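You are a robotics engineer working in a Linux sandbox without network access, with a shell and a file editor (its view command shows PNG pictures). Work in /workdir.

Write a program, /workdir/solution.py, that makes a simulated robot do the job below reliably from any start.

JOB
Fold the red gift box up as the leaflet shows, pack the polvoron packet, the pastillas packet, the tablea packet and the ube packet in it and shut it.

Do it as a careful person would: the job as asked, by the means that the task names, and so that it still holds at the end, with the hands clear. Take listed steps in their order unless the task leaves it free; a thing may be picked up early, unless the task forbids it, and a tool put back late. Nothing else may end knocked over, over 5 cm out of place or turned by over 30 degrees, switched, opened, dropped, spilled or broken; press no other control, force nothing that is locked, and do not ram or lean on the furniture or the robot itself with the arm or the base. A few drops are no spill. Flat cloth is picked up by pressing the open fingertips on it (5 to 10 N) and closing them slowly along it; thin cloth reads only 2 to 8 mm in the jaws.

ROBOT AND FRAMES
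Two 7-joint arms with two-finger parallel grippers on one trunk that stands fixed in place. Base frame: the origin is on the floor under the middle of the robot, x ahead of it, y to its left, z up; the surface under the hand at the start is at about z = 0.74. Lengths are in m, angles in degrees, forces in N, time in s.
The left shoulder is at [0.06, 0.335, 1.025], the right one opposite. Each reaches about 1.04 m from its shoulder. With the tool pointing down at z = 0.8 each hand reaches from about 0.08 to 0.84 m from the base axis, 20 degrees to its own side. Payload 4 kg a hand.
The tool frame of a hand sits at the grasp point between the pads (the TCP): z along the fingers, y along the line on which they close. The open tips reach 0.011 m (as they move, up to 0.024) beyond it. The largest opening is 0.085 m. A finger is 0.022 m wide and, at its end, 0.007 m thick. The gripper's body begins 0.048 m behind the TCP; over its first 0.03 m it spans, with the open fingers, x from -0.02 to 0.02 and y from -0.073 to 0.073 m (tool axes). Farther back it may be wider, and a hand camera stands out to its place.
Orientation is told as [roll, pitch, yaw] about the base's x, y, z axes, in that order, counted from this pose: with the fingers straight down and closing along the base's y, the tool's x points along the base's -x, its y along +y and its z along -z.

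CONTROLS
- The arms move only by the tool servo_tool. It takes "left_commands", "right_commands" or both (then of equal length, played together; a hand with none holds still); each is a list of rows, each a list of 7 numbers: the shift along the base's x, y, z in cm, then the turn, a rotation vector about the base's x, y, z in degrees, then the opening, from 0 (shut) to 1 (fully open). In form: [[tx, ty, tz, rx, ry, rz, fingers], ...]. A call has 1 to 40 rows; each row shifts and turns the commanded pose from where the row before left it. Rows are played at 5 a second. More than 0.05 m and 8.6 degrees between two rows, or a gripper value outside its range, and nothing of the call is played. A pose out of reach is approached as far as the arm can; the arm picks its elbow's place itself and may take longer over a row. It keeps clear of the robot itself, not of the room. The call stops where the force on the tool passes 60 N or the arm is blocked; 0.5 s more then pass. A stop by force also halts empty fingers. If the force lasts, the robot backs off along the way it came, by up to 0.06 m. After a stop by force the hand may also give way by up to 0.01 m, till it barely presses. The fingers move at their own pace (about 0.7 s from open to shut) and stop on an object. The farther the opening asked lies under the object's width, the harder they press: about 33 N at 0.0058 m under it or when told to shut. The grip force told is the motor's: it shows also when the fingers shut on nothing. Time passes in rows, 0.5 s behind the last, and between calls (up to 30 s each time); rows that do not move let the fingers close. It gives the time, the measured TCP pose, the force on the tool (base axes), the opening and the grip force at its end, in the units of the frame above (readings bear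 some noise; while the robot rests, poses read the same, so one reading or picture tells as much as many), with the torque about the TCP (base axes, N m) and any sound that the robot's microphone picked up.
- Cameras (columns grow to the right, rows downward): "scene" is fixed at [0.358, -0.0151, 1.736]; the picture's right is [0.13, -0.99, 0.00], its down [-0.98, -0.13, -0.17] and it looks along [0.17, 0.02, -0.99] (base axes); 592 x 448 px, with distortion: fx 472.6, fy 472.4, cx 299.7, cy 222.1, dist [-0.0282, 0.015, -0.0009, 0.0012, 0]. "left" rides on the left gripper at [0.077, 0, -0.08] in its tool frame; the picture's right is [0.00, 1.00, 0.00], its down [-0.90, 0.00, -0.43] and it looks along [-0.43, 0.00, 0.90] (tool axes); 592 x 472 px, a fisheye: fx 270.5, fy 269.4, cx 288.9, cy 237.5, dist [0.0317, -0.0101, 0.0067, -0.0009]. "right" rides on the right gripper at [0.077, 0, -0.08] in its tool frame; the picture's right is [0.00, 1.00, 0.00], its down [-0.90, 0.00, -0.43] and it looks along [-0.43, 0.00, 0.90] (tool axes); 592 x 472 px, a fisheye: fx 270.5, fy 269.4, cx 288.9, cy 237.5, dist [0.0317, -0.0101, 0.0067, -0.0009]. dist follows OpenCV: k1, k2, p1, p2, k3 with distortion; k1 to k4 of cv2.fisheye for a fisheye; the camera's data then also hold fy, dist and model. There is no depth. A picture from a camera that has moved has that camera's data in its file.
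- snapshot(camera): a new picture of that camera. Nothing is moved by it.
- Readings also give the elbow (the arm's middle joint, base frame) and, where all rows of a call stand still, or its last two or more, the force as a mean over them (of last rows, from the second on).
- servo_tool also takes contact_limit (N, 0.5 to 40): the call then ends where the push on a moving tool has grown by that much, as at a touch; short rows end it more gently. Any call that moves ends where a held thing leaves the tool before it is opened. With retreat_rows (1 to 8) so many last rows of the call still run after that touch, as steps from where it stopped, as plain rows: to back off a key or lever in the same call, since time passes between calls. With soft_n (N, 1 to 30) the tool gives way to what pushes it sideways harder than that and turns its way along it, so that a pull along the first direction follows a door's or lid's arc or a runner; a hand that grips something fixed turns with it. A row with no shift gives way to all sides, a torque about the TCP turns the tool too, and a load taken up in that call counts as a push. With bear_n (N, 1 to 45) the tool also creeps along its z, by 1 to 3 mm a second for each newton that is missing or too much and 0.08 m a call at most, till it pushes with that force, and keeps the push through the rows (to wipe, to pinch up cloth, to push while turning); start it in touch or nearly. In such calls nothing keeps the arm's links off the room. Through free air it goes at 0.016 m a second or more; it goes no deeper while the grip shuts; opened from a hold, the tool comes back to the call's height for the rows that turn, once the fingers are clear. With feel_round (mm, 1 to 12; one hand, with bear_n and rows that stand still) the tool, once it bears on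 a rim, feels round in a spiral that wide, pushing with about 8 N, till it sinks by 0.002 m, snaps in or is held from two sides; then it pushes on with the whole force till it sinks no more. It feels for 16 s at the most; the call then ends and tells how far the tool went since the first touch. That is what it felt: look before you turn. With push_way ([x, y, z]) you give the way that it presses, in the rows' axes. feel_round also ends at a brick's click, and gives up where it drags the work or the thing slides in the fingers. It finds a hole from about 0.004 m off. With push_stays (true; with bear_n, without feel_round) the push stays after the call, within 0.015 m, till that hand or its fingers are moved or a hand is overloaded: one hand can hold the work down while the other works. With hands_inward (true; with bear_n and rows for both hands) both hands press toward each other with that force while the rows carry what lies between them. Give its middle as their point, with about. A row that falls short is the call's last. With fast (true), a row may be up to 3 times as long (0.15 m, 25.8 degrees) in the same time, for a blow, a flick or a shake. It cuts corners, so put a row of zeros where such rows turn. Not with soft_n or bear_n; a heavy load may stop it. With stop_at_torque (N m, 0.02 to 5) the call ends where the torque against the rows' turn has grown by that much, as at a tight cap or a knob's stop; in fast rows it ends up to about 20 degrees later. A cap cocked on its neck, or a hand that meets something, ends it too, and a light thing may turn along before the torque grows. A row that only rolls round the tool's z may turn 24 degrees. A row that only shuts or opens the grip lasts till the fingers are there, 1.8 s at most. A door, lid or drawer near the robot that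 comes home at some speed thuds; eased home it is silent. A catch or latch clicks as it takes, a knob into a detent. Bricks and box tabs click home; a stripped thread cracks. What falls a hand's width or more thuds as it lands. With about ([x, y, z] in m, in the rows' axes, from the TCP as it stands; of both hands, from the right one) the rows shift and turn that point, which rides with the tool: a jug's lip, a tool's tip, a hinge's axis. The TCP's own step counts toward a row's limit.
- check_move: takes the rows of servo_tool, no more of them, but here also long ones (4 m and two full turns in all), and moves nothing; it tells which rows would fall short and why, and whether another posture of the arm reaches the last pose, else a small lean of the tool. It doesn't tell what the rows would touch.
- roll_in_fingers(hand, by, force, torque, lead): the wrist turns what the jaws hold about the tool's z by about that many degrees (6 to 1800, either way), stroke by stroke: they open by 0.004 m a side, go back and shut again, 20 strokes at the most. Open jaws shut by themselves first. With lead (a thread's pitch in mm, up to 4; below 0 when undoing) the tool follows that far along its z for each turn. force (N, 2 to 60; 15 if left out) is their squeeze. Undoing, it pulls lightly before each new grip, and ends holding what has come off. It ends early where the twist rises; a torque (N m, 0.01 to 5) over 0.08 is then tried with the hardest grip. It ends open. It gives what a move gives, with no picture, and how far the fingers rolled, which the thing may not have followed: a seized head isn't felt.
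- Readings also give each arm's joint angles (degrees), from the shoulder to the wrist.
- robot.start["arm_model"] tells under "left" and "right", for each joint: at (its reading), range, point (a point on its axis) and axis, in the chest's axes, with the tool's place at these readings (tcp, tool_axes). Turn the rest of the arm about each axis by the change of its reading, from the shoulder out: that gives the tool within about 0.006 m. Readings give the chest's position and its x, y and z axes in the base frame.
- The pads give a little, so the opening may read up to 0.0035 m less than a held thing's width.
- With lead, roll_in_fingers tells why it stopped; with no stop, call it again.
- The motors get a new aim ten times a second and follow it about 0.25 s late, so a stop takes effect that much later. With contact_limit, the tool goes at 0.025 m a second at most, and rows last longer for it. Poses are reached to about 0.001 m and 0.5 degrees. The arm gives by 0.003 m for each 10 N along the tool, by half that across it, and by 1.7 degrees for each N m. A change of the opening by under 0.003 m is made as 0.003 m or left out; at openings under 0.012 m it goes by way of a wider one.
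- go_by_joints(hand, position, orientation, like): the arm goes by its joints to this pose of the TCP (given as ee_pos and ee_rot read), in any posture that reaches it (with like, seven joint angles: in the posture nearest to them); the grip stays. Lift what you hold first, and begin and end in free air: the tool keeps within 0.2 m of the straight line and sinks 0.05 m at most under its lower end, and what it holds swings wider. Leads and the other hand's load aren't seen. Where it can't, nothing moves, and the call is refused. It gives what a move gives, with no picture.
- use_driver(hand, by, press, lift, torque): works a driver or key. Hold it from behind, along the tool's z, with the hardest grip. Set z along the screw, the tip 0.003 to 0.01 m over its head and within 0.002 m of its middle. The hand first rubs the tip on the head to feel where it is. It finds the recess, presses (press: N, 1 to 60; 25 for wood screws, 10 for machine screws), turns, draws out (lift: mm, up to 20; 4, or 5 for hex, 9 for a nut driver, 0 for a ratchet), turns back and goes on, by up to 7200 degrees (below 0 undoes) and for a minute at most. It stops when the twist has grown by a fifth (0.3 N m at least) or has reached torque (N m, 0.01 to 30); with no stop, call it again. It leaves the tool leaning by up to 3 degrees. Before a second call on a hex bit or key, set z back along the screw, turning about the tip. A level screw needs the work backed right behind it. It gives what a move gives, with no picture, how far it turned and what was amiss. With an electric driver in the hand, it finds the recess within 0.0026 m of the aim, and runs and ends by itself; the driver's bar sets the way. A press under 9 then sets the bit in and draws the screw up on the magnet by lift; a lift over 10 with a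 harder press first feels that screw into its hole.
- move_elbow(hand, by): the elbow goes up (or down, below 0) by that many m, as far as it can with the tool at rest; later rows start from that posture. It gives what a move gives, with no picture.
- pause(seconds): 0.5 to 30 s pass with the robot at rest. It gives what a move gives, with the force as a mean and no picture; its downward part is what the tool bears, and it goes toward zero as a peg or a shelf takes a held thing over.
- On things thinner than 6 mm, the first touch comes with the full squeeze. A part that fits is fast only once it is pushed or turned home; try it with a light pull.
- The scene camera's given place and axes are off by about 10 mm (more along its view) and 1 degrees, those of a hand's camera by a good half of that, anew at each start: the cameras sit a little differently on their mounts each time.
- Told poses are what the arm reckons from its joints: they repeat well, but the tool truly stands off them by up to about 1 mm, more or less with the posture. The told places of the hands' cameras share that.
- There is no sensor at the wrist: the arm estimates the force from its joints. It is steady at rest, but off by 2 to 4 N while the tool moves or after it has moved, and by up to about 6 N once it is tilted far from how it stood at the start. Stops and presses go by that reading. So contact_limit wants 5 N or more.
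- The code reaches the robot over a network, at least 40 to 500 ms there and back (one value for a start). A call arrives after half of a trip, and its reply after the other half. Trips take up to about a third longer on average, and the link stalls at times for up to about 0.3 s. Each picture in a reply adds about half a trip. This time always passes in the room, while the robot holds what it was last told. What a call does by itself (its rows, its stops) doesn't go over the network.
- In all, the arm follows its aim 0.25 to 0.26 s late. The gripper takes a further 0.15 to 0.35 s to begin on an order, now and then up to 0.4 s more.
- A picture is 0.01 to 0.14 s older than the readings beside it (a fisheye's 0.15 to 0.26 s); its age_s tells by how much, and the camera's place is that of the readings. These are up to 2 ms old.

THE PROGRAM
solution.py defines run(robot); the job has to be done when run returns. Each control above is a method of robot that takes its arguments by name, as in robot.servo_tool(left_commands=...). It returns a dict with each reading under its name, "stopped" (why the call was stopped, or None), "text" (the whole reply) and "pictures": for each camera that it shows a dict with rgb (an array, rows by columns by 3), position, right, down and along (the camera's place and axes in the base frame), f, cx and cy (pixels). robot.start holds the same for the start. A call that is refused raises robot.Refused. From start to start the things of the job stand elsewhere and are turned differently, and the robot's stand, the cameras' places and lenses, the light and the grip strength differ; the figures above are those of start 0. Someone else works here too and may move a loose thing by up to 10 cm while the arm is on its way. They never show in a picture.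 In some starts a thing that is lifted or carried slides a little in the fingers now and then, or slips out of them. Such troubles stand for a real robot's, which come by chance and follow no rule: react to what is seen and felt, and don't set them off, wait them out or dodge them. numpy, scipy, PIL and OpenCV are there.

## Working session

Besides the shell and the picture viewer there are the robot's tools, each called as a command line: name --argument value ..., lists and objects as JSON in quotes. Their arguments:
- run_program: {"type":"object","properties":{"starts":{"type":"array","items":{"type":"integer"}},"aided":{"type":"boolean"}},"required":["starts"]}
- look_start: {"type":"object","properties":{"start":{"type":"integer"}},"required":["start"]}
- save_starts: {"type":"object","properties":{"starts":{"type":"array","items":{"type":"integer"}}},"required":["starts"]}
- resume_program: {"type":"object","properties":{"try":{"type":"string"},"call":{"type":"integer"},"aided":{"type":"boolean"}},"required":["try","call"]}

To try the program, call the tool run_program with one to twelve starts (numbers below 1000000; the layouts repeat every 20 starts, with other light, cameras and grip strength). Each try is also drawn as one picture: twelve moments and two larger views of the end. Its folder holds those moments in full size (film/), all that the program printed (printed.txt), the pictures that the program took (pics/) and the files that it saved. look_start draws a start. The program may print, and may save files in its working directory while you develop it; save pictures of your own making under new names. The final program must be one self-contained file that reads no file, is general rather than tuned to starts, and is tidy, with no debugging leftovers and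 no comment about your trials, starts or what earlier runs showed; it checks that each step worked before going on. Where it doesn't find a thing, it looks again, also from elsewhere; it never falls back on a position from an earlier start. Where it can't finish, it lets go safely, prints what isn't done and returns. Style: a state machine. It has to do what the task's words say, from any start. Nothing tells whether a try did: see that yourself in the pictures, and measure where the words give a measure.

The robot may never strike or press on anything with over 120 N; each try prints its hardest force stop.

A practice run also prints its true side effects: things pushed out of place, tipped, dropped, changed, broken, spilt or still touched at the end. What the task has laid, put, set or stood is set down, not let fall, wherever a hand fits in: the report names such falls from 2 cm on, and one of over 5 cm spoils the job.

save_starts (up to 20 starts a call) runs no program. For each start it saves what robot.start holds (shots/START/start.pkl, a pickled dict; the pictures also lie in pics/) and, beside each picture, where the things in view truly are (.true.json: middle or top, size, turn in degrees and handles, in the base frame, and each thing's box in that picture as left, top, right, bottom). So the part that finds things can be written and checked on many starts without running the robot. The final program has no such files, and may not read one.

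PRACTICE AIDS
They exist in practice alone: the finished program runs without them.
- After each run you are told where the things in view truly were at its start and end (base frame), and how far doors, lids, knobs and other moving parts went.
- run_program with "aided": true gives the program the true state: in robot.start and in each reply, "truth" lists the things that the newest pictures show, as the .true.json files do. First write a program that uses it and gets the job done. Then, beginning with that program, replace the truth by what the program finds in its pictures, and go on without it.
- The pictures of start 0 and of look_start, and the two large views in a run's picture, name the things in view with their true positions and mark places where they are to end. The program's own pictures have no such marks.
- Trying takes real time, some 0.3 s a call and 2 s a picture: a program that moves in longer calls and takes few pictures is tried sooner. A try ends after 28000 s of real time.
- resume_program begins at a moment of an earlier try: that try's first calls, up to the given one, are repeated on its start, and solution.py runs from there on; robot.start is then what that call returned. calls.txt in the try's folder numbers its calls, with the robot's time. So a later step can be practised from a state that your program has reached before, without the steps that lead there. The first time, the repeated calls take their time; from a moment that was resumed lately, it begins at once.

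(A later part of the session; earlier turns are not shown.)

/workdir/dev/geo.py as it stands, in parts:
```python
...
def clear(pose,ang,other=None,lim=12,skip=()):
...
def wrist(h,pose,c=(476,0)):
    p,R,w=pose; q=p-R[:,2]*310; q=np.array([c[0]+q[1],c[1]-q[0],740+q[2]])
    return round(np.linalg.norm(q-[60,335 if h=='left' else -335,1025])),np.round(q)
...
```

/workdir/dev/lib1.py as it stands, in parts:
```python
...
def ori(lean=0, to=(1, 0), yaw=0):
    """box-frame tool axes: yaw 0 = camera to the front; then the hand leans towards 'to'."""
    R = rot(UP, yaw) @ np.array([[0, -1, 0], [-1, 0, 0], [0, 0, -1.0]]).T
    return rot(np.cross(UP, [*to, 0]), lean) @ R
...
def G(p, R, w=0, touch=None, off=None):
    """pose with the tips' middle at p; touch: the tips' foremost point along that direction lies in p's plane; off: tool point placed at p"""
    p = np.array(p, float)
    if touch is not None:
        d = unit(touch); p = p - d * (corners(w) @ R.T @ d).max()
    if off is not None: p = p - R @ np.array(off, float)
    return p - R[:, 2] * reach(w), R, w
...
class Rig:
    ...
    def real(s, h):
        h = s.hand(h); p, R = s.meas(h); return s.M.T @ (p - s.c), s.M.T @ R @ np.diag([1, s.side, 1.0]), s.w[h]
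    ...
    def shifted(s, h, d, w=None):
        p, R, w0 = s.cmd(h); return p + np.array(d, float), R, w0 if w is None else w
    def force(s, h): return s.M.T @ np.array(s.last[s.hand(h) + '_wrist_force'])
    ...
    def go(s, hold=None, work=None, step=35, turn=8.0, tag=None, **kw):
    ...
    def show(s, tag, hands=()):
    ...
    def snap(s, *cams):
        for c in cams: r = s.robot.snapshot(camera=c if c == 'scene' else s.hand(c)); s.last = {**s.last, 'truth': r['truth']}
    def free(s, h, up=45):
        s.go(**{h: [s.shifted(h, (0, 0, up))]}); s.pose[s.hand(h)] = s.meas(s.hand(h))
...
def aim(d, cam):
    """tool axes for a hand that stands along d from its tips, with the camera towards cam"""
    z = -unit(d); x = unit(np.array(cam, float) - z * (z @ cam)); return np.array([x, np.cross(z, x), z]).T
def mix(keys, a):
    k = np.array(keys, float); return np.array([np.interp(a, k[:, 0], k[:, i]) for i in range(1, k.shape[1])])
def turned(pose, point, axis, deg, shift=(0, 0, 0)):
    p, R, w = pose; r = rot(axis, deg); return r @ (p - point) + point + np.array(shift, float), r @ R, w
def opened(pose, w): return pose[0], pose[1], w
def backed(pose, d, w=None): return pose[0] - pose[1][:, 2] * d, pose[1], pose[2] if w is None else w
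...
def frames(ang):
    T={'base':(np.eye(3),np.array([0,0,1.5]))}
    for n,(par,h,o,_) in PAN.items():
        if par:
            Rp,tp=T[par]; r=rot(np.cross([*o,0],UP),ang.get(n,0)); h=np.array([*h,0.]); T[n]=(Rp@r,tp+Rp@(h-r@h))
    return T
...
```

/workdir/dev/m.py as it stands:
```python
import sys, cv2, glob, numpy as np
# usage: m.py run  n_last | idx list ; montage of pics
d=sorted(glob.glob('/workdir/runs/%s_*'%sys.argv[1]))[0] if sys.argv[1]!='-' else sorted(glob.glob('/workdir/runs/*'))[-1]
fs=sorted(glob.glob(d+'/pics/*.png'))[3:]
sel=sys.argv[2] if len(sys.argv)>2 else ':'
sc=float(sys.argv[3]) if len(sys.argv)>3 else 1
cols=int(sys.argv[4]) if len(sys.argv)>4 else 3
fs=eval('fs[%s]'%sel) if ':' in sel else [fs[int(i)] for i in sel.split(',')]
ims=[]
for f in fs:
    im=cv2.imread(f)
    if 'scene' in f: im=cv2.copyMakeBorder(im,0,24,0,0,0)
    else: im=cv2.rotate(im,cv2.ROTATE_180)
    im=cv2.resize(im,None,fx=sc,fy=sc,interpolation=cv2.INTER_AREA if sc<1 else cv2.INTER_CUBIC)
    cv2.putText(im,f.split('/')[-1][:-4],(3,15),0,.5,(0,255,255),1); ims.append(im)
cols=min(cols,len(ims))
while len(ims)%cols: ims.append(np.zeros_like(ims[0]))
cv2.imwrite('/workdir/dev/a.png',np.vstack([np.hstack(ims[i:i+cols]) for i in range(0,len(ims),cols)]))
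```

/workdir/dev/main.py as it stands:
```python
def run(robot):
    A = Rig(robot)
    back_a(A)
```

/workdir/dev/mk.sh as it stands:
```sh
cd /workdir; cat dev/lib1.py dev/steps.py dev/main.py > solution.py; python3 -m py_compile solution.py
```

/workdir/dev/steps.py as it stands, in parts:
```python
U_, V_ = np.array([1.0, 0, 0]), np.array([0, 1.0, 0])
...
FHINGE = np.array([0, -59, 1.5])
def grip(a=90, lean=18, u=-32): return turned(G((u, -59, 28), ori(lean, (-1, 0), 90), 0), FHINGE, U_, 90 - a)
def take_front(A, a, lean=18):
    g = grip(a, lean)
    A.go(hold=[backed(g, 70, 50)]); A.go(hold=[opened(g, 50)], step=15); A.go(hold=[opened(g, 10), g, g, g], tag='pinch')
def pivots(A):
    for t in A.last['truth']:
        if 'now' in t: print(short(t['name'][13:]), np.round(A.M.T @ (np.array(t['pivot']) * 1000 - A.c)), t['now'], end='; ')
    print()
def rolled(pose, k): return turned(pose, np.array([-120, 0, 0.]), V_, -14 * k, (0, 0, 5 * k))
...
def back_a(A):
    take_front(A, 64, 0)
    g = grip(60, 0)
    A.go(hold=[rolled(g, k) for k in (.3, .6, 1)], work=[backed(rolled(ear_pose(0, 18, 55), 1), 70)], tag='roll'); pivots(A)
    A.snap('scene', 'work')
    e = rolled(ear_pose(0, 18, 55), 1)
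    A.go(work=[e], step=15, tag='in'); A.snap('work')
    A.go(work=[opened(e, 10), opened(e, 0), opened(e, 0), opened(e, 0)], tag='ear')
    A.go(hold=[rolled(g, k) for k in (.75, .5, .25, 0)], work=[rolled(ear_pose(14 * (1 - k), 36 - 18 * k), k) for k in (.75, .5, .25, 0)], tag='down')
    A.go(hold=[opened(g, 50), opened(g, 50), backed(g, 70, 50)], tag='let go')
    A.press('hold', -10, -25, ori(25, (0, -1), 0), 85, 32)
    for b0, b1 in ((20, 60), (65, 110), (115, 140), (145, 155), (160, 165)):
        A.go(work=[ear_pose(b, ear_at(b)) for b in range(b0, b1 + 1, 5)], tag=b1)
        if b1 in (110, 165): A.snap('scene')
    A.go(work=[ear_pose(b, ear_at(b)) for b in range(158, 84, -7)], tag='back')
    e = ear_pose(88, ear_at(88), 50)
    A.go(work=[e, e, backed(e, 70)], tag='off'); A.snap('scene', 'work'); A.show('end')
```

resume_program --try "021_start1" --call 16 --aided true

```text
start 1: the program ran to its end; ended at 57 s after 15 calls; force stops 1, the hardest at 60 N; side effects: gift box front is still touched; gift box right back ear is still touched; picture: runs/022_start1/film.png
truly, at the start (base frame, m): red gift box middle [0.476, 0.006, 0.741], turned -93.0 degrees; polvoron packet middle [0.434, 0.3, 0.751], turned -98.0 degrees; red gift box inside top [0.48, 0.006, 0.743], turned -93.0 degrees; pastillas packet middle [0.599, 0.321, 0.75], turned -95.0 degrees; tablea packet middle [0.449, -0.297, 0.752], turned -86.0 degrees; ube packet middle [0.56, -0.273, 0.749], turned -115.0 degrees; red gift box left inner wall middle [0.486, 0.2, 0.741], turned to 0.0 degrees (shut 90.0, open 0.0); red gift box left wall top middle [0.484, 0.166, 0.741], turned to 0.0 degrees (shut 90.0, open 0.0); red gift box left outer wall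 middle [0.482, 0.131, 0.741], turned to -0.0 degrees (shut 90.0, open 0.0); red gift box left back ear middle [0.571, 0.118, 0.741], turned to 0.0 degrees (shut 90.0, open 0.0); red gift box left front ear middle [0.393, 0.127, 0.741], turned to -0.0 degrees (shut 90.0, open 0.0); red gift box right inner wall middle [0.467, -0.188, 0.741], turned to 0.0 degrees (shut 90.0, open 0.0); red gift box right wall top middle [0.468, -0.153, 0.741], turned to 0.0 degrees (shut 90.0, open 0.0); red gift box right outer wall middle [0.47, -0.119, 0.741], turned to -0.0 degrees (shut 90.0, open 0.0); red gift box right back ear middle [0.559, -0.114, 0.741], turned to 0.0 degrees (shut 90.0, open 0.0); red gift box left lid wing middle [0.661, 0.102, 0.741], turned to 0.0 degrees (shut 90.0, open 0.0)
truly, at the end (base frame, m): red gift box middle [0.464, 0.01, 0.741], turned -92.0 degrees; polvoron packet middle [0.434, 0.3, 0.751], turned -98.0 degrees; red gift box inside top [0.468, 0.01, 0.743], turned -92.0 degrees; pastillas packet middle [0.599, 0.321, 0.75], turned -95.0 degrees; tablea packet middle [0.449, -0.297, 0.752], turned -86.0 degrees; ube packet middle [0.56, -0.273, 0.749], turned -115.0 degrees; red gift box right back ear middle [0.545, -0.104, 0.762], turned to 35.4 degrees (shut 90.0, open 0.0); red gift box front wall middle [0.431, 0.012, 0.759], turned to 146.1 degrees (shut 90.0, open 0.0); red gift box right lid wing middle [0.637, -0.102, 0.765], turned to 0.0 degrees (shut 90.0, open 0.0); red gift box back wall middle [0.554, 0.007, 0.748], turned to 11.4 degrees (shut 90.0, open 0.0); red gift box right outer wall middle [0.458, -0.114, 0.742], turned to 0.0 degrees (shut 90.0, open 0.0); red gift box right wall top middle [0.457, -0.149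, 0.742], turned to -0.0 degrees (shut 90.0, open 0.0); red gift box left front ear middle [0.429, 0.126, 0.766], turned to -21.5 degrees (shut 90.0, open 0.0); red gift box left outer wall middle [0.469, 0.135, 0.742], turned to 0.3 degrees (shut 90.0, open 0.0); red gift box right inner wall middle [0.456, -0.184, 0.742], turned to -0.0 degrees (shut 90.0, open 0.0); red gift box right front ear middle [0.42, -0.102, 0.766], turned to -21.5 degrees (shut 90.0, open 0.0)
truly, parts that move: red gift box left inner wall turns from 90 (shut) to 0 (open) degrees: 0 at the start, 0 to 0 on the way, -0 at the end; red gift box left wall top turns from 90 (shut) to 0 (open) degrees: 0 at the start, 0 to 6.5 on the way, 6.5 at the end; red gift box left outer wall turns from 90 (shut) to 0 (open) degrees: -0 at the start, -0 to 2.3 on the way, 0.3 at the end; red gift box left back ear turns from 90 (shut) to 0 (open) degrees: 0 at the start, 0 to 0 on the way, 0 at the end; red gift box left front ear turns from 90 (shut) to 0 (open) degrees: -0 at the start, -21.5 to 0.1 on the way, -21.5 at the end; red gift box right inner wall turns from 90 (shut) to 0 (open) degrees: 0 at the start, 0 to 0 on the way, -0 at the end; red gift box right wall top turns from 90 (shut) to 0 (open) degrees: 0 at the start, 0 to 0 on the way, -0 at the end; red gift box right outer wall turns from 90 (shut) to 0 (open) degrees: -0 at the start, -0 to 0.2 on the way, 0 at the end
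pinch: L e(0 1 -0) F(-2 1 -2) w3 | box 0 1 0.0 | F 64
roll: L e(0 0 0) F(-1 1 -1) w3 R e(1 -0 0) F(-0 -2 2) w56 | box -4 1 -0.2 tilt 13 | F 60 LOW 2 LWT 6
F [ -5. -59.  35.] 59.8; LFE [-99. -75.  42.] 0.1; RBE [83. 91. 56.] 0.2; RLW [ 76. 178.  53.] 0.0; LOW [-96.   0.  14.] 2.3; RIW [154.  -1.  73.] -0.0; RWT [148.  -0.  71.] -0.0; RFE [ 76. -76.  83.] 0.0; ROW [87. -0. 57.] 0.1; LWT [-158.    0.    2.] 6.5; 
in: R e(-0 -1 1) F(-0 -2 2) w56 | box -4 1 -0.2 tilt 13 | 
ear: R e(0 -1 1) F(-1 -2 2) w3 | box -4 1 -0.2 tilt 13 | RBE 18
down: L e(0 1 -0) F(-2 0 -1) w3 R e(1 -0 1) F(-1 -1 2) w3 | box -0 0 -0.0 tilt 1 | B 12 RBE 35
let go: L e(1 -0 -1) F(-1 1 -1) w50 | box -0 -0 -0.1 tilt 1 | 
NOTE stops so far: 1, the hardest at 60 N // stopped in row 3 (left hand): the force on the tool passed its limit at 60 N (the readings are from after the stop); the commanded pose is now the measured one
FAIL: L e(0 0 0) F(0 -2 7) w84 | box -2 -10 0.4 | F 146 LFE -21 LOW 0 RFE -21
```

```bash
cd /workdir && python3 - <<'E'
s=open('dev/steps.py').read()
s=s.replace("backed(g, 70, 50)], tag='let go')","backed(g, 70, 50), G((-10, -40, 100), ori(25, (0, -1), 0), 85, -UP), G((-10, -25, 70), ori(25, (0, -1), 0), 85, -UP)], tag='let go')")
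s=s.replace("((20, 60), (65, 110), (115, 140), (145, 155), (160, 165))","((20, 60), (65, 110), (115, 140), (145, 150), (155, 155), (160, 160), (165, 165))")
s=s.replace("        if b1 in (110, 165): A.snap('scene')","        if b1 in (110, 150): A.snap('scene')\n        if np.linalg.norm(A.force('work')) > 30: break")
s=s.replace("range(158, 84, -7)","range(b1 - 7, 88, -7)")
s=s.replace("tag='roll'); pivots(A)\n    A.snap('scene', 'work')","tag='roll')").replace("tag='in'); A.snap('work')","tag='in')")
open('dev/steps.py','w').write(s)
E
sh dev/mk.sh
```

```text
(no output)
```

resume_program --try "021_start1" --call 16 --aided true

```text
start 1: the program ran to its end; ended at 75 s after 26 calls; force stops 0; side effects: gift box is still touched; picture: runs/023_start1/film.png
truly, at the start (base frame, m): red gift box middle [0.476, 0.006, 0.741], turned -93.0 degrees; polvoron packet middle [0.434, 0.3, 0.751], turned -98.0 degrees; red gift box inside top [0.48, 0.006, 0.743], turned -93.0 degrees; pastillas packet middle [0.599, 0.321, 0.75], turned -95.0 degrees; tablea packet middle [0.449, -0.297, 0.752], turned -86.0 degrees; ube packet middle [0.56, -0.273, 0.749], turned -115.0 degrees; red gift box left inner wall middle [0.486, 0.2, 0.741], turned to 0.0 degrees (shut 90.0, open 0.0); red gift box left wall top middle [0.484, 0.166, 0.741], turned to 0.0 degrees (shut 90.0, open 0.0); red gift box left outer wall middle [0.482, 0.131, 0.741], turned to -0.0 degrees (shut 90.0, open 0.0); red gift box left back ear middle [0.571, 0.118, 0.741], turned to 0.0 degrees (shut 90.0, open 0.0); red gift box left front ear middle [0.393, 0.127, 0.741], turned to -0.0 degrees (shut 90.0, open 0.0); red gift box right inner wall middle [0.467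, -0.188, 0.741], turned to 0.0 degrees (shut 90.0, open 0.0); red gift box right wall top middle [0.468, -0.153, 0.741], turned to 0.0 degrees (shut 90.0, open 0.0); red gift box right outer wall middle [0.47, -0.119, 0.741], turned to -0.0 degrees (shut 90.0, open 0.0); red gift box right back ear middle [0.559, -0.114, 0.741], turned to 0.0 degrees (shut 90.0, open 0.0); red gift box left lid wing middle [0.661, 0.102, 0.741], turned to 0.0 degrees (shut 90.0, open 0.0)
truly, at the end (base frame, m): red gift box middle [0.473, 0.007, 0.741], turned -93.0 degrees; polvoron packet middle [0.434, 0.3, 0.751], turned -98.0 degrees; red gift box inside top [0.477, 0.007, 0.743], turned -93.0 degrees; pastillas packet middle [0.599, 0.321, 0.75], turned -95.0 degrees; tablea packet middle [0.449, -0.297, 0.752], turned -86.0 degrees; ube packet middle [0.56, -0.273, 0.749], turned -115.0 degrees; red gift box front wall middle [0.399, 0.011, 0.769], turned to 60.8 degrees (shut 90.0, open 0.0); red gift box right back ear middle [0.535, -0.112, 0.77], turned to -6.8 degrees (shut 90.0, open 0.0); red gift box right inner wall middle [0.463, -0.186, 0.742], turned to -0.0 degrees (shut 90.0, open 0.0); red gift box back wall middle [0.539, 0.004, 0.772], turned to 77.4 degrees (shut 90.0, open 0.0); red gift box right wall top middle [0.465, -0.152, 0.742], turned to -0.0 degrees (shut 90.0, open 0.0); red gift box right lid wing middle [0.571, -0.103, 0.852], turned to 0.0 degrees (shut 90.0, open 0.0); red gift box left front ear middle [0.406, 0.127, 0.768], turned to -0.1 degrees (shut 90.0, open 0.0); red gift box right outer wall middle [0.466, -0.117, 0.742], turned to 0.3 degrees (shut 90.0, open 0.0); red gift box left outer wall middle [0.48, 0.132, 0.742], turned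 to 0.1 degrees (shut 90.0, open 0.0); red gift box right front ear middle [0.393, -0.105, 0.768], turned to 0.0 degrees (shut 90.0, open 0.0)
truly, parts that move: red gift box left inner wall turns from 90 (shut) to 0 (open) degrees: 0 at the start, 0 to 0 on the way, -0 at the end; red gift box left wall top turns from 90 (shut) to 0 (open) degrees: 0 at the start, 0 to 6.5 on the way, 6.5 at the end; red gift box left outer wall turns from 90 (shut) to 0 (open) degrees: -0 at the start, -0 to 2.3 on the way, 0.1 at the end; red gift box left back ear turns from 90 (shut) to 0 (open) degrees: 0 at the start, 0 to 0 on the way, 0 at the end; red gift box left front ear turns from 90 (shut) to 0 (open) degrees: -0 at the start, -0.1 to 0.1 on the way, -0.1 at the end; red gift box right inner wall turns from 90 (shut) to 0 (open) degrees: 0 at the start, 0 to 0 on the way, -0 at the end; red gift box right wall top turns from 90 (shut) to 0 (open) degrees: 0 at the start, 0 to 0 on the way, -0 at the end; red gift box right outer wall turns from 90 (shut) to 0 (open) degrees: -0 at the start, -0 to 0.3 on the way, 0.3 at the end
pinch: L e(0 1 -0) F(-2 1 -2) w3 | box 0 1 0.0 | F 64
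roll: L e(0 0 0) F(-1 1 -1) w3 R e(1 -0 0) F(-0 -2 2) w56 | box -4 1 -0.2 tilt 13 | F 60 LOW 2 LWT 6
in: R e(0 -0 1) F(0 -1 2) w56 | box -4 1 -0.2 tilt 13 | 
ear: R e(0 -1 0) F(-1 -2 2) w3 | box -4 1 -0.2 tilt 13 | RBE 18
down: L e(0 0 -1) F(-2 1 -0) w3 R e(1 -0 1) F(-0 -1 2) w3 | box -0 0 -0.0 tilt 1 | B 12 LOW 1 RBE 35
let go: L e(-0 -0 -0) F(-3 1 0) w85 | box -0 0 -0.1 tilt 1 | 
press: L e(2 2 14) F(-3 -2 30) w86 | box -0 0 -0.1 | 
60: R e(0 0 0) F(-1 1 2) w3 | box -0 1 0.1 | B 59 RBE 15
110: R e(1 0 -0) F(1 3 4) w3 | box -0 1 -0.0 | B 110 RBE -5
140: R e(1 2 1) F(1 5 4) w4 | box -0 0 -0.2 | B 137 Lid -23 RBE -25
150: R e(1 3 3) F(2 5 5) w5 | box 0 -0 -0.2 | B 143 Lid -33 RBE -30
155: R e(1 4 3) F(3 6 6) w6 | box 0 -0 -0.2 | B 146 Lid -39 RBE -32
160: R e(1 4 4) F(3 5 10) w6 | box 0 -0 -0.2 | B 149 Lid -43 RBE -35
165: R e(1 5 6) F(3 8 12) w8 | box 0 -0 -0.3 | B 150 Lid -46 RBE -37
back: R e(-0 -1 0) F(0 1 2) w3 | box 0 -0 -0.3 | B 95 RBE 0
off: R e(0 -1 1) F(-0 -1 3) w50 | box 0 -0 -0.3 | B 77 RBE -7
end: | box 0 -0 -0.3 |
```

```bash
cd /workdir && python3 dev/m.py - -4: 0.8 2; tail -4 runs/023_start1/calls.txt
```

```text
39 73.1 s servo_tool
40 75.0 s servo_tool
41 75.0 s snapshot
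42 75.2 s snapshot
```

View /workdir/dev/a.png

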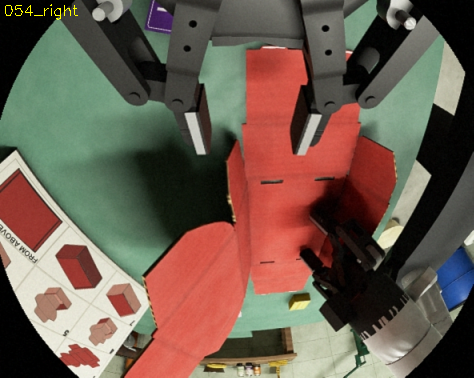

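```bash
cd /workdir && cat >> dev/steps.py <<'E'
PARK = G((230, -40, 170), ori(10, (1, 0)), 0)
def mirror(pose): p, R, w = pose; return p * [-1, 1, 1], np.diag([-1, 1, 1.0]) @ R @ np.diag([1, -1, 1.0]), w
HOLD_PARK = mirror(PARK)
def hold_front(A, a):
    take_front(A, a); A.go(hold=[grip(b) for b in np.linspace(a, 90, 5)], tag='upright')
def let_go(A, a=62):
    g = grip(a); A.go(hold=[grip(b) for b in np.linspace(90, a, 4)] + [opened(g, 45), opened(g, 45), backed(g, 80, 45), HOLD_PARK], tag='let go')
def ear_push(back, wall, e, gap=0):
    n = 'RBE' if back else 'RFE'; R, t = frames({n[1]: wall, n: e})[n]
    k = mix([(-30, .7, 0), (20, .7, .05), (90, .4, -.1), (170, .2, -.35)] if back else [(-30, .25, -.2), (0, .25, -.2), (90, .3, 0), (170, .25, .2)], e)
    return G(t + R @ [130, (79 if back else -89), -1.5 - gap], aim([*k, 1], -V_), 0, touch=R[:, 2])
def fold_ear(A, back, wall, e0, top=166):
    p = ear_push(back, wall, e0, 12); out = np.array([60, 0, 25]) if back else np.array([20, -10, 60])
    A.go(work=[(p[0] + out + [30, 0, 60], p[1], 0), (p[0] + out, p[1], 0), p], step=25)
    A.go(work=[ear_push(back, wall, e) for e in np.linspace(e0, 90, 10)], tag='ear 90')
    A.go(work=[ear_push(back, wall, e) for e in np.linspace(100, top, 8)], tag='ear top')
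    p = ear_push(back, wall, 75, 5)
    A.go(work=[ear_push(back, wall, e) for e in np.linspace(top - 12, 75, 7)] + [p, backed(p, 70)], tag='ear free')
def ears(A):
    fold_ear(A, True, 78, -18); fold_ear(A, False, 90, -5); A.go(work=[PARK])
E
cat > dev/t.py <<'E'
exec(open('/workdir/dev/geo.py').read()); exec(open('/workdir/dev/steps.py').read())
H=grip()
for back in (1,0):
  for e in (-18,20,60,90,130,166):
    ang={'F':90,'B':78,'Lid':-20,'RBE':e if back else 86,'RFE':0 if back else e}; P=ear_push(back,78 if back else 90,e)
    print(e,wrist('right',P)[0],clear(P,ang,H))
E
python3 dev/t.py
cat > dev/main.py <<'E'
def run(robot):
    A = Rig(robot)
    A.go(work=[A.shifted('work', (0, 0, 60)), PARK]); A.free('hold', 80)
    A.go(hold=[backed(grip(61), 90, 50)])
    hold_front(A, 61); ears(A); let_go(A); A.snap('scene')
    A.side = -1
    hold_front(A, 61); ears(A); A.snap('scene', 'work')
E
sh dev/mk.sh
```

```text
-18 507 {'fing-RBE': 0, 'link-RLW': 0, 'body-RLW': 9}
20 493 {'fing-RBE': 0, 'link-RLW': 9}
60 446 {'fing-RBE': 0}
90 428 {'fing-RBE': 0, 'hands': 57}
130 411 {'fing-RBE': 0, 'hands': 30}
166 417 {'fing-B': 10, 'fing-RBE': 0, 'hands': 11}
-18 305 {'fing-RFE': 0, 'hands': 56}
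20 337 {'fing-RFE': 0}
60 390 {'fing-RFE': 0, 'hands': 55}
90 426 {'fing-RFE': 0, 'hands': 34}
130 467 {'fing-RFE': 0, 'hands': 14}
166 488 {'fing-F': 10, 'fing-RFE': 0, 'hands': 2}
```

resume_program --try "023_start1" --call 40 --aided true

```text
start 1: the program ran to its end; ended at 159 s after 33 calls; force stops 0; side effects: gift box front is still touched; picture: runs/024_start1/film.png
truly, at the start (base frame, m): red gift box middle [0.476, 0.006, 0.741], turned -93.0 degrees; polvoron packet middle [0.434, 0.3, 0.751], turned -98.0 degrees; red gift box inside top [0.48, 0.006, 0.743], turned -93.0 degrees; pastillas packet middle [0.599, 0.321, 0.75], turned -95.0 degrees; tablea packet middle [0.449, -0.297, 0.752], turned -86.0 degrees; ube packet middle [0.56, -0.273, 0.749], turned -115.0 degrees; red gift box left inner wall middle [0.486, 0.2, 0.741], turned to 0.0 degrees (shut 90.0, open 0.0); red gift box left wall top middle [0.484, 0.166, 0.741], turned to 0.0 degrees (shut 90.0, open 0.0); red gift box left outer wall middle [0.482, 0.131, 0.741], turned to -0.0 degrees (shut 90.0, open 0.0); red gift box left back ear middle [0.571, 0.118, 0.741], turned to 0.0 degrees (shut 90.0, open 0.0); red gift box left front ear middle [0.393, 0.127, 0.741], turned to -0.0 degrees (shut 90.0, open 0.0); red gift box right inner wall middle [0.467, -0.188, 0.741], turned to 0.0 degrees (shut 90.0, open 0.0); red gift box right wall top middle [0.468, -0.153, 0.741], turned to 0.0 degrees (shut 90.0, open 0.0); red gift box right outer wall middle [0.47, -0.119, 0.741], turned to -0.0 degrees (shut 90.0, open 0.0); red gift box right back ear middle [0.559, -0.114, 0.741], turned to 0.0 degrees (shut 90.0, open 0.0); red gift box left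 lid wing middle [0.661, 0.102, 0.741], turned to 0.0 degrees (shut 90.0, open 0.0)
truly, at the end (base frame, m): red gift box middle [0.472, 0.01, 0.742], turned -93.0 degrees; polvoron packet middle [0.434, 0.3, 0.751], turned -98.0 degrees; red gift box inside top [0.476, 0.01, 0.743], turned -93.0 degrees; pastillas packet middle [0.599, 0.321, 0.75], turned -95.0 degrees; tablea packet middle [0.449, -0.297, 0.752], turned -86.0 degrees; ube packet middle [0.56, -0.273, 0.749], turned -115.0 degrees; red gift box front wall middle [0.413, 0.013, 0.773], turned to 89.7 degrees (shut 90.0, open 0.0); red gift box right front ear middle [0.435, -0.081, 0.772], turned to 83.0 degrees (shut 90.0, open 0.0); red gift box right outer wall middle [0.466, -0.115, 0.742], turned to 0.2 degrees (shut 90.0, open 0.0); red gift box right back ear middle [0.514, -0.087, 0.779], turned to 79.8 degrees (shut 90.0, open 0.0); red gift box back wall middle [0.544, 0.006, 0.771], turned to 67.0 degrees (shut 90.0, open 0.0); red gift box left front ear middle [0.444, 0.105, 0.772], turned to 83.0 degrees (shut 90.0, open 0.0); red gift box right wall top middle [0.464, -0.15, 0.742], turned to -0.0 degrees (shut 90.0, open 0.0); red gift box right inner wall middle [0.462, -0.184, 0.742], turned to -0.0 degrees (shut 90.0, open 0.0); red gift box left back ear middle [0.524, 0.101, 0.78], turned to 80.8 degrees (shut 90.0, open 0.0); red gift box left outer wall middle [0.479, 0.135, 0.742], turned to 0.1 degrees (shut 90.0, open 0.0)
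truly, parts that move: red gift box left inner wall turns from 90 (shut) to 0 (open) degrees: 0 at the start, 0 to 1.2 on the way, 1.1 at the end; red gift box left wall top turns from 90 (shut) to 0 (open) degrees: 0 at the start, 0 to 6.5 on the way, 1 at the end; red gift box left outer wall turns from 90 (shut) to 0 (open) degrees: -0 at the start, -0 to 2.3 on the way, 0.1 at the end; red gift box left back ear turns from 90 (shut) to 0 (open) degrees: 0 at the start, -17.5 to 158.7 on the way, 80.8 at the end; red gift box left front ear turns from 90 (shut) to 0 (open) degrees: -0 at the start, -0.1 to 164.1 on the way, 83 at the end; red gift box right inner wall turns from 90 (shut) to 0 (open) degrees: 0 at the start, 0 to 0 on the way, -0 at the end; red gift box right wall top turns from 90 (shut) to 0 (open) degrees: 0 at the start, 0 to 0 on the way, -0 at the end; red gift box right outer wall turns from 90 (shut) to 0 (open) degrees: -0 at the start, -0 to 0.3 on the way, 0.2 at the end
pinch: L e(-1 0 -0) F(-0 1 0) w3 | box -1 -0 -0.1 | B 77 F 61 LBE -18
upright: L e(-1 -0 0) F(-1 0 -1) w3 | box -1 -1 0.3 | B 73 F 90 LBE -16 Lid -19
ear 90: R e(1 -1 -1) F(1 -1 5) w0 | box -2 -1 0.1 | B 84 RBE 88
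ear top: R e(1 -1 -1) F(1 -3 4) w0 | box -2 -0 0.6 | B 71 RBE 158
ear free: R e(1 -1 -0) F(2 -1 2) w0 | box -2 -1 0.1 | RBE 80
ear 90: R e(1 -0 -0) F(1 -1 1) w0 | box -2 -0 0.6 | RFE 89
ear top: R e(0 -0 -0) F(-0 -1 2) w0 | box -2 -1 0.1 | RFE 164
ear free: R e(1 -1 -0) F(0 -1 2) w0 | box -2 -1 0.1 | RFE 83
let go: L e(-1 1 0) F(0 -1 -2) w0 | box -2 -0 0.0 | 
pinch: R e(-1 -1 -1) F(-0 -1 5) w3 | box -2 -0 -0.1 | F 61
upright: R e(-1 -1 -0) F(-2 1 7) w3 | box -2 -1 0.3 | F 90
ear 90: L e(1 1 -0) F(2 2 -1) w0 | box -2 -0 0.0 | LBE 93
ear top: L e(0 0 -1) F(2 -1 -2) w0 | box -2 0 -0.3 | B 67 LBE 159
ear free: L e(0 1 0) F(0 1 -0) w0 | box -3 -0 0.2 | LBE 81
ear 90: L e(-0 1 -1) F(2 -1 -0) w0 | box -2 0 -0.3 | LFE 96
ear top: L e(-0 -0 -0) F(-0 0 -1) w0 | box -3 -1 0.1 | LFE 164
ear free: L e(0 1 -0) F(1 0 0) w0 | box -3 -1 0.1 | LFE 83
```

```bash
cd /workdir && cat >> dev/steps.py <<'E'
def side_pose(u, z, w, tilt, v=0):
    R = ori(tilt, (1, 0)); return G((u, v, z), R, w, off=(0, (w / 2 + 3.5) * np.sign(-R[0, 1]), 0))
SIDE = [(203, 20, 0, 45), (186, 55, 0, 42), (160, 84, 35, 35), (128, 100, 65, 28), (92, 104, 75, 22), (66, 96, 75, 15), (54, 75, 72, 12), (49, 58, 55, 8), (52, 42, 42, 3), (64, 29, 28, 0), (76, 25, 15, 0)]
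def side(A):
    g = grip(70)
    A.go(hold=[grip(80), g, rolled(g, .3), rolled(g, .65)], work=[side_pose(245, 90, 0, 45)], tag='roll'); pivots(A)
    A.go(work=[side_pose(238, 30, 0, 45), side_pose(*SIDE[0])], step=12, tag='under')
    A.go(hold=[rolled(g, .3), g, grip(80), grip(90)], tag='down')
    for k in SIDE[1:]:
        A.go(work=[side_pose(*k)], step=6, tag=k)
    A.snap('scene', 'work')
    p = opened(side_pose(81.3, 24, 10, 0), 0)
    A.go(work=[p] * 5, tag='pinch')
    A.go(work=[opened(p, 40)] * 4, tag='open'); A.snap('scene', 'work')
E
cat > dev/t.py <<'E'
exec(open('/workdir/dev/geo.py').read()); exec(open('/workdir/dev/steps.py').read())
H=grip(); print(wrist('left',rolled(grip(70),.65)))
for k in SIDE:
    P=side_pose(*k); print(k,P[0].round(),wrist('right',P)[0],clear(P,{'F':90,'B':70,'Lid':-20,'ROW':180,'RBE':85,'RFE':85},H))
E
python3 dev/t.py;  tail -4 runs/024_start1/calls.txt
cat > dev/main.py <<'E'
def run(robot):
    A = Rig(robot); A.side = -1
    A.pose['right'] = (lambda p: (A.c + A.M @ p[0], A.M @ p[1] @ np.diag([1, -1, 1.])))(grip(90)) if 0 else A.pose['right']
    side(A)
E
sh dev/mk.sh
```

```text
(284, array([ 299.,  187., 1062.]))
(203, 20, 0, 45) [223.   0.  35.] 431 {}
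(186, 55, 0, 42) [205.   0.  71.] 423 {}
(160, 84, 35, 35) [191.   0.  91.] 422 {}
(128, 100, 65, 28) [168.   0.  99.] 426 {}
(92, 104, 75, 22) [136.   0. 102.] 437 {}
(66, 96, 75, 15) [109.   0. 100.] 455 {'hands': 33}
(54, 75, 72, 12) [96.  0. 82.] 462 {'hands': 22}
(49, 58, 55, 8) [82.  0. 74.] 475 {'fing-RFE': 11, 'hands': 21}
(52, 42, 42, 3) [78.  0. 63.] 489 {'fing-RFE': 1, 'fing-RBE': 4, 'hands': 21}
(64, 29, 28, 0) [82.  0. 53.] 493 {'fing-RFE': 0, 'fing-RBE': 0, 'link-RBE': 11, 'hands': 21}
(76, 25, 15, 0) [87.  0. 49.] 490 {'fing-RFE': 0, 'fing-RBE': 0, 'link-RFE': 12, 'link-RBE': 8, 'hands': 24}
70 157.1 s servo_tool
71 158.5 s servo_tool
72 158.5 s snapshot
73 158.7 s snapshot
```

```bash
cd /workdir && python3 - <<'E'
s=open('dev/steps.py').read()
s=s.replace("def grip(a=90, lean=18, u=-32): return turned(G((u, -59, 28),","GU = [-32]\ndef regrip(A): GU[0] += (A.real('hold')[0] - grip()[0])[0]\ndef grip(a=90, lean=18): return turned(G((GU[0], -59, 28),")
open('dev/steps.py','w').write(s)
E
cat > dev/main.py <<'E'
def run(robot):
    A = Rig(robot); A.side = -1; regrip(A)
    side(A)
E
sh dev/mk.sh
```

```text
(no output)
```

resume_program --try "024_start1" --call 71 --aided true

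```text
start 1: the program ran to its end; ended at 183 s after 19 calls; force stops 0; side effects: gift box front is still touched; gift box left side is still touched; gift box left inner is still touched; picture: runs/025_start1/film.png
truly, at the start (base frame, m): red gift box middle [0.476, 0.006, 0.741], turned -93.0 degrees; polvoron packet middle [0.434, 0.3, 0.751], turned -98.0 degrees; red gift box inside top [0.48, 0.006, 0.743], turned -93.0 degrees; pastillas packet middle [0.599, 0.321, 0.75], turned -95.0 degrees; tablea packet middle [0.449, -0.297, 0.752], turned -86.0 degrees; ube packet middle [0.56, -0.273, 0.749], turned -115.0 degrees; red gift box left inner wall middle [0.486, 0.2, 0.741], turned to 0.0 degrees (shut 90.0, open 0.0); red gift box left wall top middle [0.484, 0.166, 0.741], turned to 0.0 degrees (shut 90.0, open 0.0); red gift box left outer wall middle [0.482, 0.131, 0.741], turned to -0.0 degrees (shut 90.0, open 0.0); red gift box left back ear middle [0.571, 0.118, 0.741], turned to 0.0 degrees (shut 90.0, open 0.0); red gift box left front ear middle [0.393, 0.127, 0.741], turned to -0.0 degrees (shut 90.0, open 0.0); red gift box right inner wall middle [0.467, -0.188, 0.741], turned to 0.0 degrees (shut 90.0, open 0.0); red gift box right wall top middle [0.468, -0.153, 0.741], turned to 0.0 degrees (shut 90.0, open 0.0); red gift box right outer wall middle [0.47, -0.119, 0.741], turned to -0.0 degrees (shut 90.0, open 0.0); red gift box right back ear middle [0.559, -0.114, 0.741], turned to 0.0 degrees (shut 90.0, open 0.0); red gift box left lid wing middle [0.661, 0.102, 0.741], turned to 0.0 degrees (shut 90.0, open 0.0)
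truly, at the end (base frame, m): red gift box middle [0.473, 0.009, 0.741], turned -93.0 degrees; polvoron packet middle [0.434, 0.3, 0.751], turned -98.0 degrees; red gift box inside top [0.477, 0.009, 0.743], turned -93.0 degrees; pastillas packet middle [0.599, 0.321, 0.75], turned -95.0 degrees; tablea packet middle [0.449, -0.297, 0.752], turned -86.0 degrees; ube packet middle [0.56, -0.273, 0.749], turned -115.0 degrees; red gift box left inner wall middle [0.476, 0.076, 0.792], turned to 105.3 degrees (shut 90.0, open 0.0); red gift box left wall top middle [0.478, 0.102, 0.808], turned to 21.7 degrees (shut 90.0, open 0.0); red gift box left outer wall middle [0.478, 0.103, 0.773], turned to 89.2 degrees (shut 90.0, open 0.0); red gift box front wall middle [0.414, 0.012, 0.773], turned to 89.9 degrees (shut 90.0, open 0.0); red gift box left front ear middle [0.445, 0.101, 0.772], turned to 89.5 degrees (shut 90.0, open 0.0); red gift box right front ear middle [0.435, -0.082, 0.772], turned to 82.3 degrees (shut 90.0, open 0.0); red gift box back wall middle [0.543, 0.005, 0.771], turned to 69.3 degrees (shut 90.0, open 0.0); red gift box right outer wall middle [0.466, -0.116, 0.742], turned to 0.6 degrees (shut 90.0, open 0.0); red gift box right back ear middle [0.513, -0.087, 0.779], turned to 80.3 degrees (shut 90.0, open 0.0); red gift box left lid wing middle [0.597, 0.108, 0.845], turned to -1.4 degrees (shut 90.0, open 0.0)
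truly, parts that move: red gift box left inner wall turns from 90 (shut) to 0 (open) degrees: 0 at the start, 0 to 105.3 on the way, 105.3 at the end; red gift box left wall top turns from 90 (shut) to 0 (open) degrees: 0 at the start, 0 to 57.8 on the way, 21.7 at the end; red gift box left outer wall turns from 90 (shut) to 0 (open) degrees: -0 at the start, -0 to 90.4 on the way, 89.2 at the end; red gift box left back ear turns from 90 (shut) to 0 (open) degrees: 0 at the start, -17.5 to 158.1 on the way, 89.1 at the end; red gift box left front ear turns from 90 (shut) to 0 (open) degrees: -0 at the start, -0.1 to 163.7 on the way, 89.5 at the end; red gift box right inner wall turns from 90 (shut) to 0 (open) degrees: 0 at the start, 0 to 1.2 on the way, 1.2 at the end; red gift box right wall top turns from 90 (shut) to 0 (open) degrees: 0 at the start, 0 to 1.6 on the way, 1.1 at the end; red gift box right outer wall turns from 90 (shut) to 0 (open) degrees: -0 at the start, -0.1 to 6 on the way, 0.6 at the end
roll: R e(-0 -1 -1) F(-1 -0 4) w3 L e(-1 -0 0) F(-0 1 -1) w0 | box 2 -1 0.1 tilt 9 | B 68 F 68 LFE 83 RBE 80 RFE 82 ROW 6 RWT 2
F [ -2. -60.  23.] 68.0; RFE [-95. -71.  39.] 82.3; LIW [159.  -1.  47.] 1.1; ROW [-94.  -1.   7.] 6.0; LWT [153.  -0.  46.] 1.0; RBE [-94.  71.  34.] 80.3; LFE [ 82. -71.  67.] 83.0; RWT [-157.   -0.    4.] 1.6; B [-2. 58. 19.] 68.4; LOW [90. -1. 36.] 0.2; RIW [-163.    0.    3.] 1.2; 
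under: L e(-0 -0 0) F(-0 2 -1) w0 | box 2 -1 0.1 tilt 9 | LBE 80
down: R e(-0 -0 0) F(-2 -1 4) w3 | box 0 0 -0.2 | F 90 LIW 7 LOW 13 LWT 8 ROW 1
(186, 55, 0, 42): L e(-1 0 -0) F(-0 0 -4) w0 | box -0 0 0.0 | LOW 29
(160, 84, 35, 35): L e(-1 0 0) F(2 -1 -2) w36 | box 0 0 -0.2 | LFE 86 LOW 50
(128, 100, 65, 28): L e(-0 0 -1) F(3 2 -1) w66 | box 0 0 -0.2 | LFE 88 LOW 70
(92, 104, 75, 22): L e(-0 -0 0) F(1 -0 -0) w75 | box 0 0 -0.0 | LBE 90 LFE 90 LIW 5 LOW 90 LWT 5
(66, 96, 75, 15): L e(1 1 -0) F(4 1 1) w76 | box 1 0 -0.4 | LBE 93 LIW 13 LWT 26
(54, 75, 72, 12): L e(-1 0 2) F(1 2 4) w74 | box 1 0 -0.0 | LBE 100 LIW 15 LWT 58
(49, 58, 55, 8): L e(-2 -0 2) F(0 -0 5) w58 | box 0 0 -0.0 | LBE 97 LIW 58 LWT 45
(52, 42, 42, 3): L e(-3 0 6) F(-0 -2 15) w48 | box 0 0 -0.2 | LBE 92 LIW 89 LWT 32
(64, 29, 28, 0): L e(-8 1 10) F(-6 -2 18) w51 | box 0 0 -0.2 | LBE 89 LIW 102 LWT 24
(76, 25, 15, 0): L e(-11 0 9) F(-11 -1 16) w53 | box -2 1 0.1 | 
pinch: L e(-12 0 9) F(-13 -2 14) w54 | box -4 1 0.1 | LIW 104
open: L e(-16 -1 13) F(1 -0 3) w51 | box -0 0 0.1 | LWT 22
```

```bash
cd /workdir && python3 dev/m.py - -4: 1 2; cat runs/025_start1/calls.txt | tail -20 | tr '\n' ';'
```

```text
71 158.1 s servo_tool;72 159.9 s servo_tool;73 162.5 s servo_tool;74 164.2 s servo_tool;75 166.2 s servo_tool;76 167.8 s servo_tool;77 169.2 s servo_tool;78 170.9 s servo_tool;79 172.5 s servo_tool;80 173.9 s servo_tool;81 175.1 s servo_tool;82 176.0 s servo_tool;83 177.5 s servo_tool;84 178.5 s servo_tool;85 178.5 s snapshot;86 178.7 s snapshot;87 180.3 s servo_tool;88 183.1 s servo_tool;89 183.2 s snapshot;90 183.3 s snapshot;
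```

View /workdir/dev/a.png

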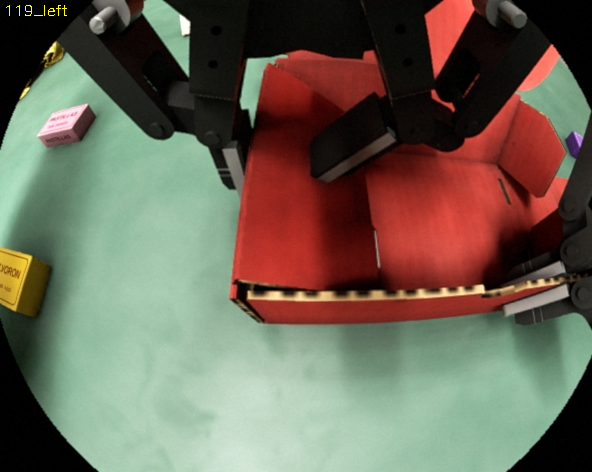

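```bash
cd /workdir && python3 - <<'E'
s=open('dev/steps.py').read()
s=s[:s.index('def side(A):')]
s+='''def ears_grip(k, w=0, u=-90): return G((u, 15 - 9 * k, 30 - 17 * k), ori(42, (0, -1), 180), 0)[:2] + (w,)
def take_ears(A):
    g = mirror(ears_grip(0, 40, -94))
    A.go(work=[backed(g, 90), g], step=25, tag='at ears'); A.snap('work')
    g = mirror(ears_grip(0, 0, -91))
    A.go(work=[opened(g, 12), g, g, g], tag='pinched')
    A.go(work=[mirror(ears_grip(k)) for k in (.25, .5, .75, 1)], step=4, tag='pressed'); A.snap('work')
    g = grip(90); A.go(hold=[opened(g, 45), opened(g, 45), backed(g, 80, 45), HOLD_PARK], tag='let go')
    A.side = -A.side
def side(A, g):
    roll = lambda a: turned(g, np.array([-93, 0, 0.]), V_, -a, (0, 0, a / 3))
    A.go(hold=[roll(3), roll(6), roll(9)], work=[side_pose(245, 90, 0, 45)], tag='roll')
    A.go(work=[side_pose(238, 30, 0, 45), side_pose(*SIDE[0])], step=12, tag='under')
    A.go(hold=[roll(6), roll(3), g], tag='down')
    A.go(work=[side_pose(*k) for k in SIDE[1:5]], step=8, tag='up')
    for k in SIDE[5:]:
        A.go(work=[side_pose(*k)], step=6, tag=k)
    A.snap('scene', 'work')
    p = opened(side_pose(81.3, 24, 10, 0), 0)
    A.go(work=[p] * 5, tag='pinch')
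    A.go(work=[opened(p, 40)] * 4, tag='open'); A.snap('work'); A.show('end')
'''
open('dev/steps.py','w').write(s)
E
cat > dev/t.py <<'E'
exec(open('/workdir/dev/geo.py').read()); exec(open('/workdir/dev/steps.py').read())
H=grip()
for k,w in ((0,40),(0,3),(1,3)):
    P=mirror(ears_grip(k,w)); print(k,P[0].round(),wrist('right',P),clear(P,{'F':90,'B':67+23*k,'Lid':-20,'RBE':90,'RFE':90},H))
for k in SIDE[4:]: print(clear(side_pose(*k),{'F':90,'B':90,'Lid':-20,'ROW':180,'RBE':90,'RFE':90},ears_grip(1)))
E
python3 dev/t.py
cat > dev/main.py <<'E'
def run(robot):
    A = Rig(robot); A.side = -1; regrip(A)
    take_ears(A)
    side(A, ears_grip(1))
E
sh dev/mk.sh
```

```text
0 [90. -1. 48.] (321, array([ 267.,  -90., 1018.])) {'link-F': 11, 'link-RFE': 5, 'hands': 13}
0 [90. -1. 48.] (321, array([ 267.,  -90., 1018.])) {'fing-RFE': 0, 'fing-RBE': 0, 'link-F': 11, 'link-RFE': 0, 'hands': 13}
1 [ 90. -10.  31.] (316, array([ 258.,  -90., 1001.])) {'fing-base': 3, 'fing-RFE': 0, 'fing-RBE': 0, 'fing-ROW': 3, 'link-F': 0, 'link-RFE': 0, 'body-F': 10, 'hands': 16}
{}
{}
{}
{}
{'fing-RFE': 6, 'fing-RBE': 6, 'hands': 57}
{'fing-RFE': 4, 'fing-RBE': 4, 'hands': 55}
{'fing-RFE': 3, 'fing-RBE': 3}
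```

resume_program --try "024_start1" --call 71 --aided true

```text
start 1: the program ran to its end; ended at 164 s after 2 calls; force stops 0; side effects: gift box front is still touched; picture: runs/026_start1/film.png
truly, at the start (base frame, m): red gift box middle [0.476, 0.006, 0.741], turned -93.0 degrees; polvoron packet middle [0.434, 0.3, 0.751], turned -98.0 degrees; red gift box inside top [0.48, 0.006, 0.743], turned -93.0 degrees; pastillas packet middle [0.599, 0.321, 0.75], turned -95.0 degrees; tablea packet middle [0.449, -0.297, 0.752], turned -86.0 degrees; ube packet middle [0.56, -0.273, 0.749], turned -115.0 degrees; red gift box left inner wall middle [0.486, 0.2, 0.741], turned to 0.0 degrees (shut 90.0, open 0.0); red gift box left wall top middle [0.484, 0.166, 0.741], turned to 0.0 degrees (shut 90.0, open 0.0); red gift box left outer wall middle [0.482, 0.131, 0.741], turned to -0.0 degrees (shut 90.0, open 0.0); red gift box left back ear middle [0.571, 0.118, 0.741], turned to 0.0 degrees (shut 90.0, open 0.0); red gift box left front ear middle [0.393, 0.127, 0.741], turned to -0.0 degrees (shut 90.0, open 0.0); red gift box right inner wall middle [0.467, -0.188, 0.741], turned to 0.0 degrees (shut 90.0, open 0.0); red gift box right wall top middle [0.468, -0.153, 0.741], turned to 0.0 degrees (shut 90.0, open 0.0); red gift box right outer wall middle [0.47, -0.119, 0.741], turned to -0.0 degrees (shut 90.0, open 0.0); red gift box right back ear middle [0.559, -0.114, 0.741], turned to 0.0 degrees (shut 90.0, open 0.0); red gift box left lid wing middle [0.661, 0.102, 0.741], turned to 0.0 degrees (shut 90.0, open 0.0)
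truly, at the end (base frame, m): red gift box middle [0.473, 0.009, 0.742], turned -93.0 degrees; polvoron packet middle [0.434, 0.3, 0.751], turned -98.0 degrees; red gift box inside top [0.477, 0.009, 0.743], turned -93.0 degrees; pastillas packet middle [0.599, 0.321, 0.75], turned -95.0 degrees; tablea packet middle [0.449, -0.297, 0.752], turned -86.0 degrees; ube packet middle [0.56, -0.273, 0.749], turned -115.0 degrees; red gift box front wall middle [0.414, 0.012, 0.773], turned to 89.8 degrees (shut 90.0, open 0.0); red gift box right front ear middle [0.435, -0.082, 0.772], turned to 82.4 degrees (shut 90.0, open 0.0); red gift box right outer wall middle [0.466, -0.116, 0.742], turned to 0.1 degrees (shut 90.0, open 0.0); red gift box right back ear middle [0.514, -0.088, 0.779], turned to 80.4 degrees (shut 90.0, open 0.0); red gift box left front ear middle [0.445, 0.104, 0.772], turned to 83.1 degrees (shut 90.0, open 0.0); red gift box back wall middle [0.543, 0.005, 0.771], turned to 68.6 degrees (shut 90.0, open 0.0); red gift box right wall top middle [0.464, -0.151, 0.742], turned to 0.6 degrees (shut 90.0, open 0.0); red gift box left back ear middle [0.524, 0.101, 0.779], turned to 80.3 degrees (shut 90.0, open 0.0); red gift box left wall top middle [0.481, 0.169, 0.742], turned to 1.0 degrees (shut 90.0, open 0.0); red gift box left outer wall middle [0.479, 0.134, 0.742], turned to 0.2 degrees (shut 90.0, open 0.0)
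truly, parts that move: red gift box left inner wall turns from 90 (shut) to 0 (open) degrees: 0 at the start, 0 to 0 on the way, 0 at the end; red gift box left wall top turns from 90 (shut) to 0 (open) degrees: 0 at the start, 0 to 1 on the way, 1 at the end; red gift box left outer wall turns from 90 (shut) to 0 (open) degrees: -0 at the start, -0 to 0.2 on the way, 0.2 at the end; red gift box left back ear turns from 90 (shut) to 0 (open) degrees: 0 at the start, 0 to 80.3 on the way, 80.3 at the end; red gift box left front ear turns from 90 (shut) to 0 (open) degrees: -0 at the start, -0 to 83.1 on the way, 83.1 at the end; red gift box right inner wall turns from 90 (shut) to 0 (open) degrees: 0 at the start, 0 to 0.3 on the way, 0.3 at the end; red gift box right wall top turns from 90 (shut) to 0 (open) degrees: 0 at the start, 0 to 0.6 on the way, 0.6 at the end; red gift box right outer wall turns from 90 (shut) to 0 (open) degrees: -0 at the start, -0 to 0.1 on the way, 0.1 at the end
NOTE left hand out of reach, approached as far as the arm can: row 16 (row 16: joint 4 at its end (1 is at the shoulder); short by 0.008 m and 8.0 degrees)
FAIL: L e(0 0 0) F(3 1 -1) w28 | box -0 -0 0.1 | B 69 F 90 LBE 80 LFE 83 RBE 80 RFE 82
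```

```bash
cd /workdir && python3 - <<'E'
s=open('dev/steps.py').read()
s=s.replace("G((u, 15 - 9 * k, 30 - 17 * k), ori(42, (0, -1), 180), 0)","G((u, 16 - 8 * k, 31 - 17 * k), ori(34, (0, -1), 180), 0)")
s=s.replace("A.go(work=[backed(g, 90), g], step=25, tag='at ears')","A.go(work=[G((150, -20, 150), ori(0, (0, -1), -90), 20), (g[0] + [0, 0, 80], g[1], 40), g], step=25, tag='at ears')")
open('dev/steps.py','w').write(s)
E
python3 dev/t.py | head -3; sh dev/mk.sh
```

```text
0 [90.  2. 51.] (347, array([ 305.,  -90., 1048.])) {'link-RFE': 11, 'hands': 15}
0 [90.  2. 51.] (347, array([ 305.,  -90., 1048.])) {'fing-RFE': 0, 'fing-RBE': 0, 'link-RFE': 0, 'hands': 15}
1 [90. -6. 34.] (341, array([ 297.,  -90., 1031.])) {'fing-base': 5, 'fing-RFE': 0, 'fing-RBE': 0, 'fing-ROW': 5, 'link-F': 7, 'link-RFE': 0, 'hands': 12}
```

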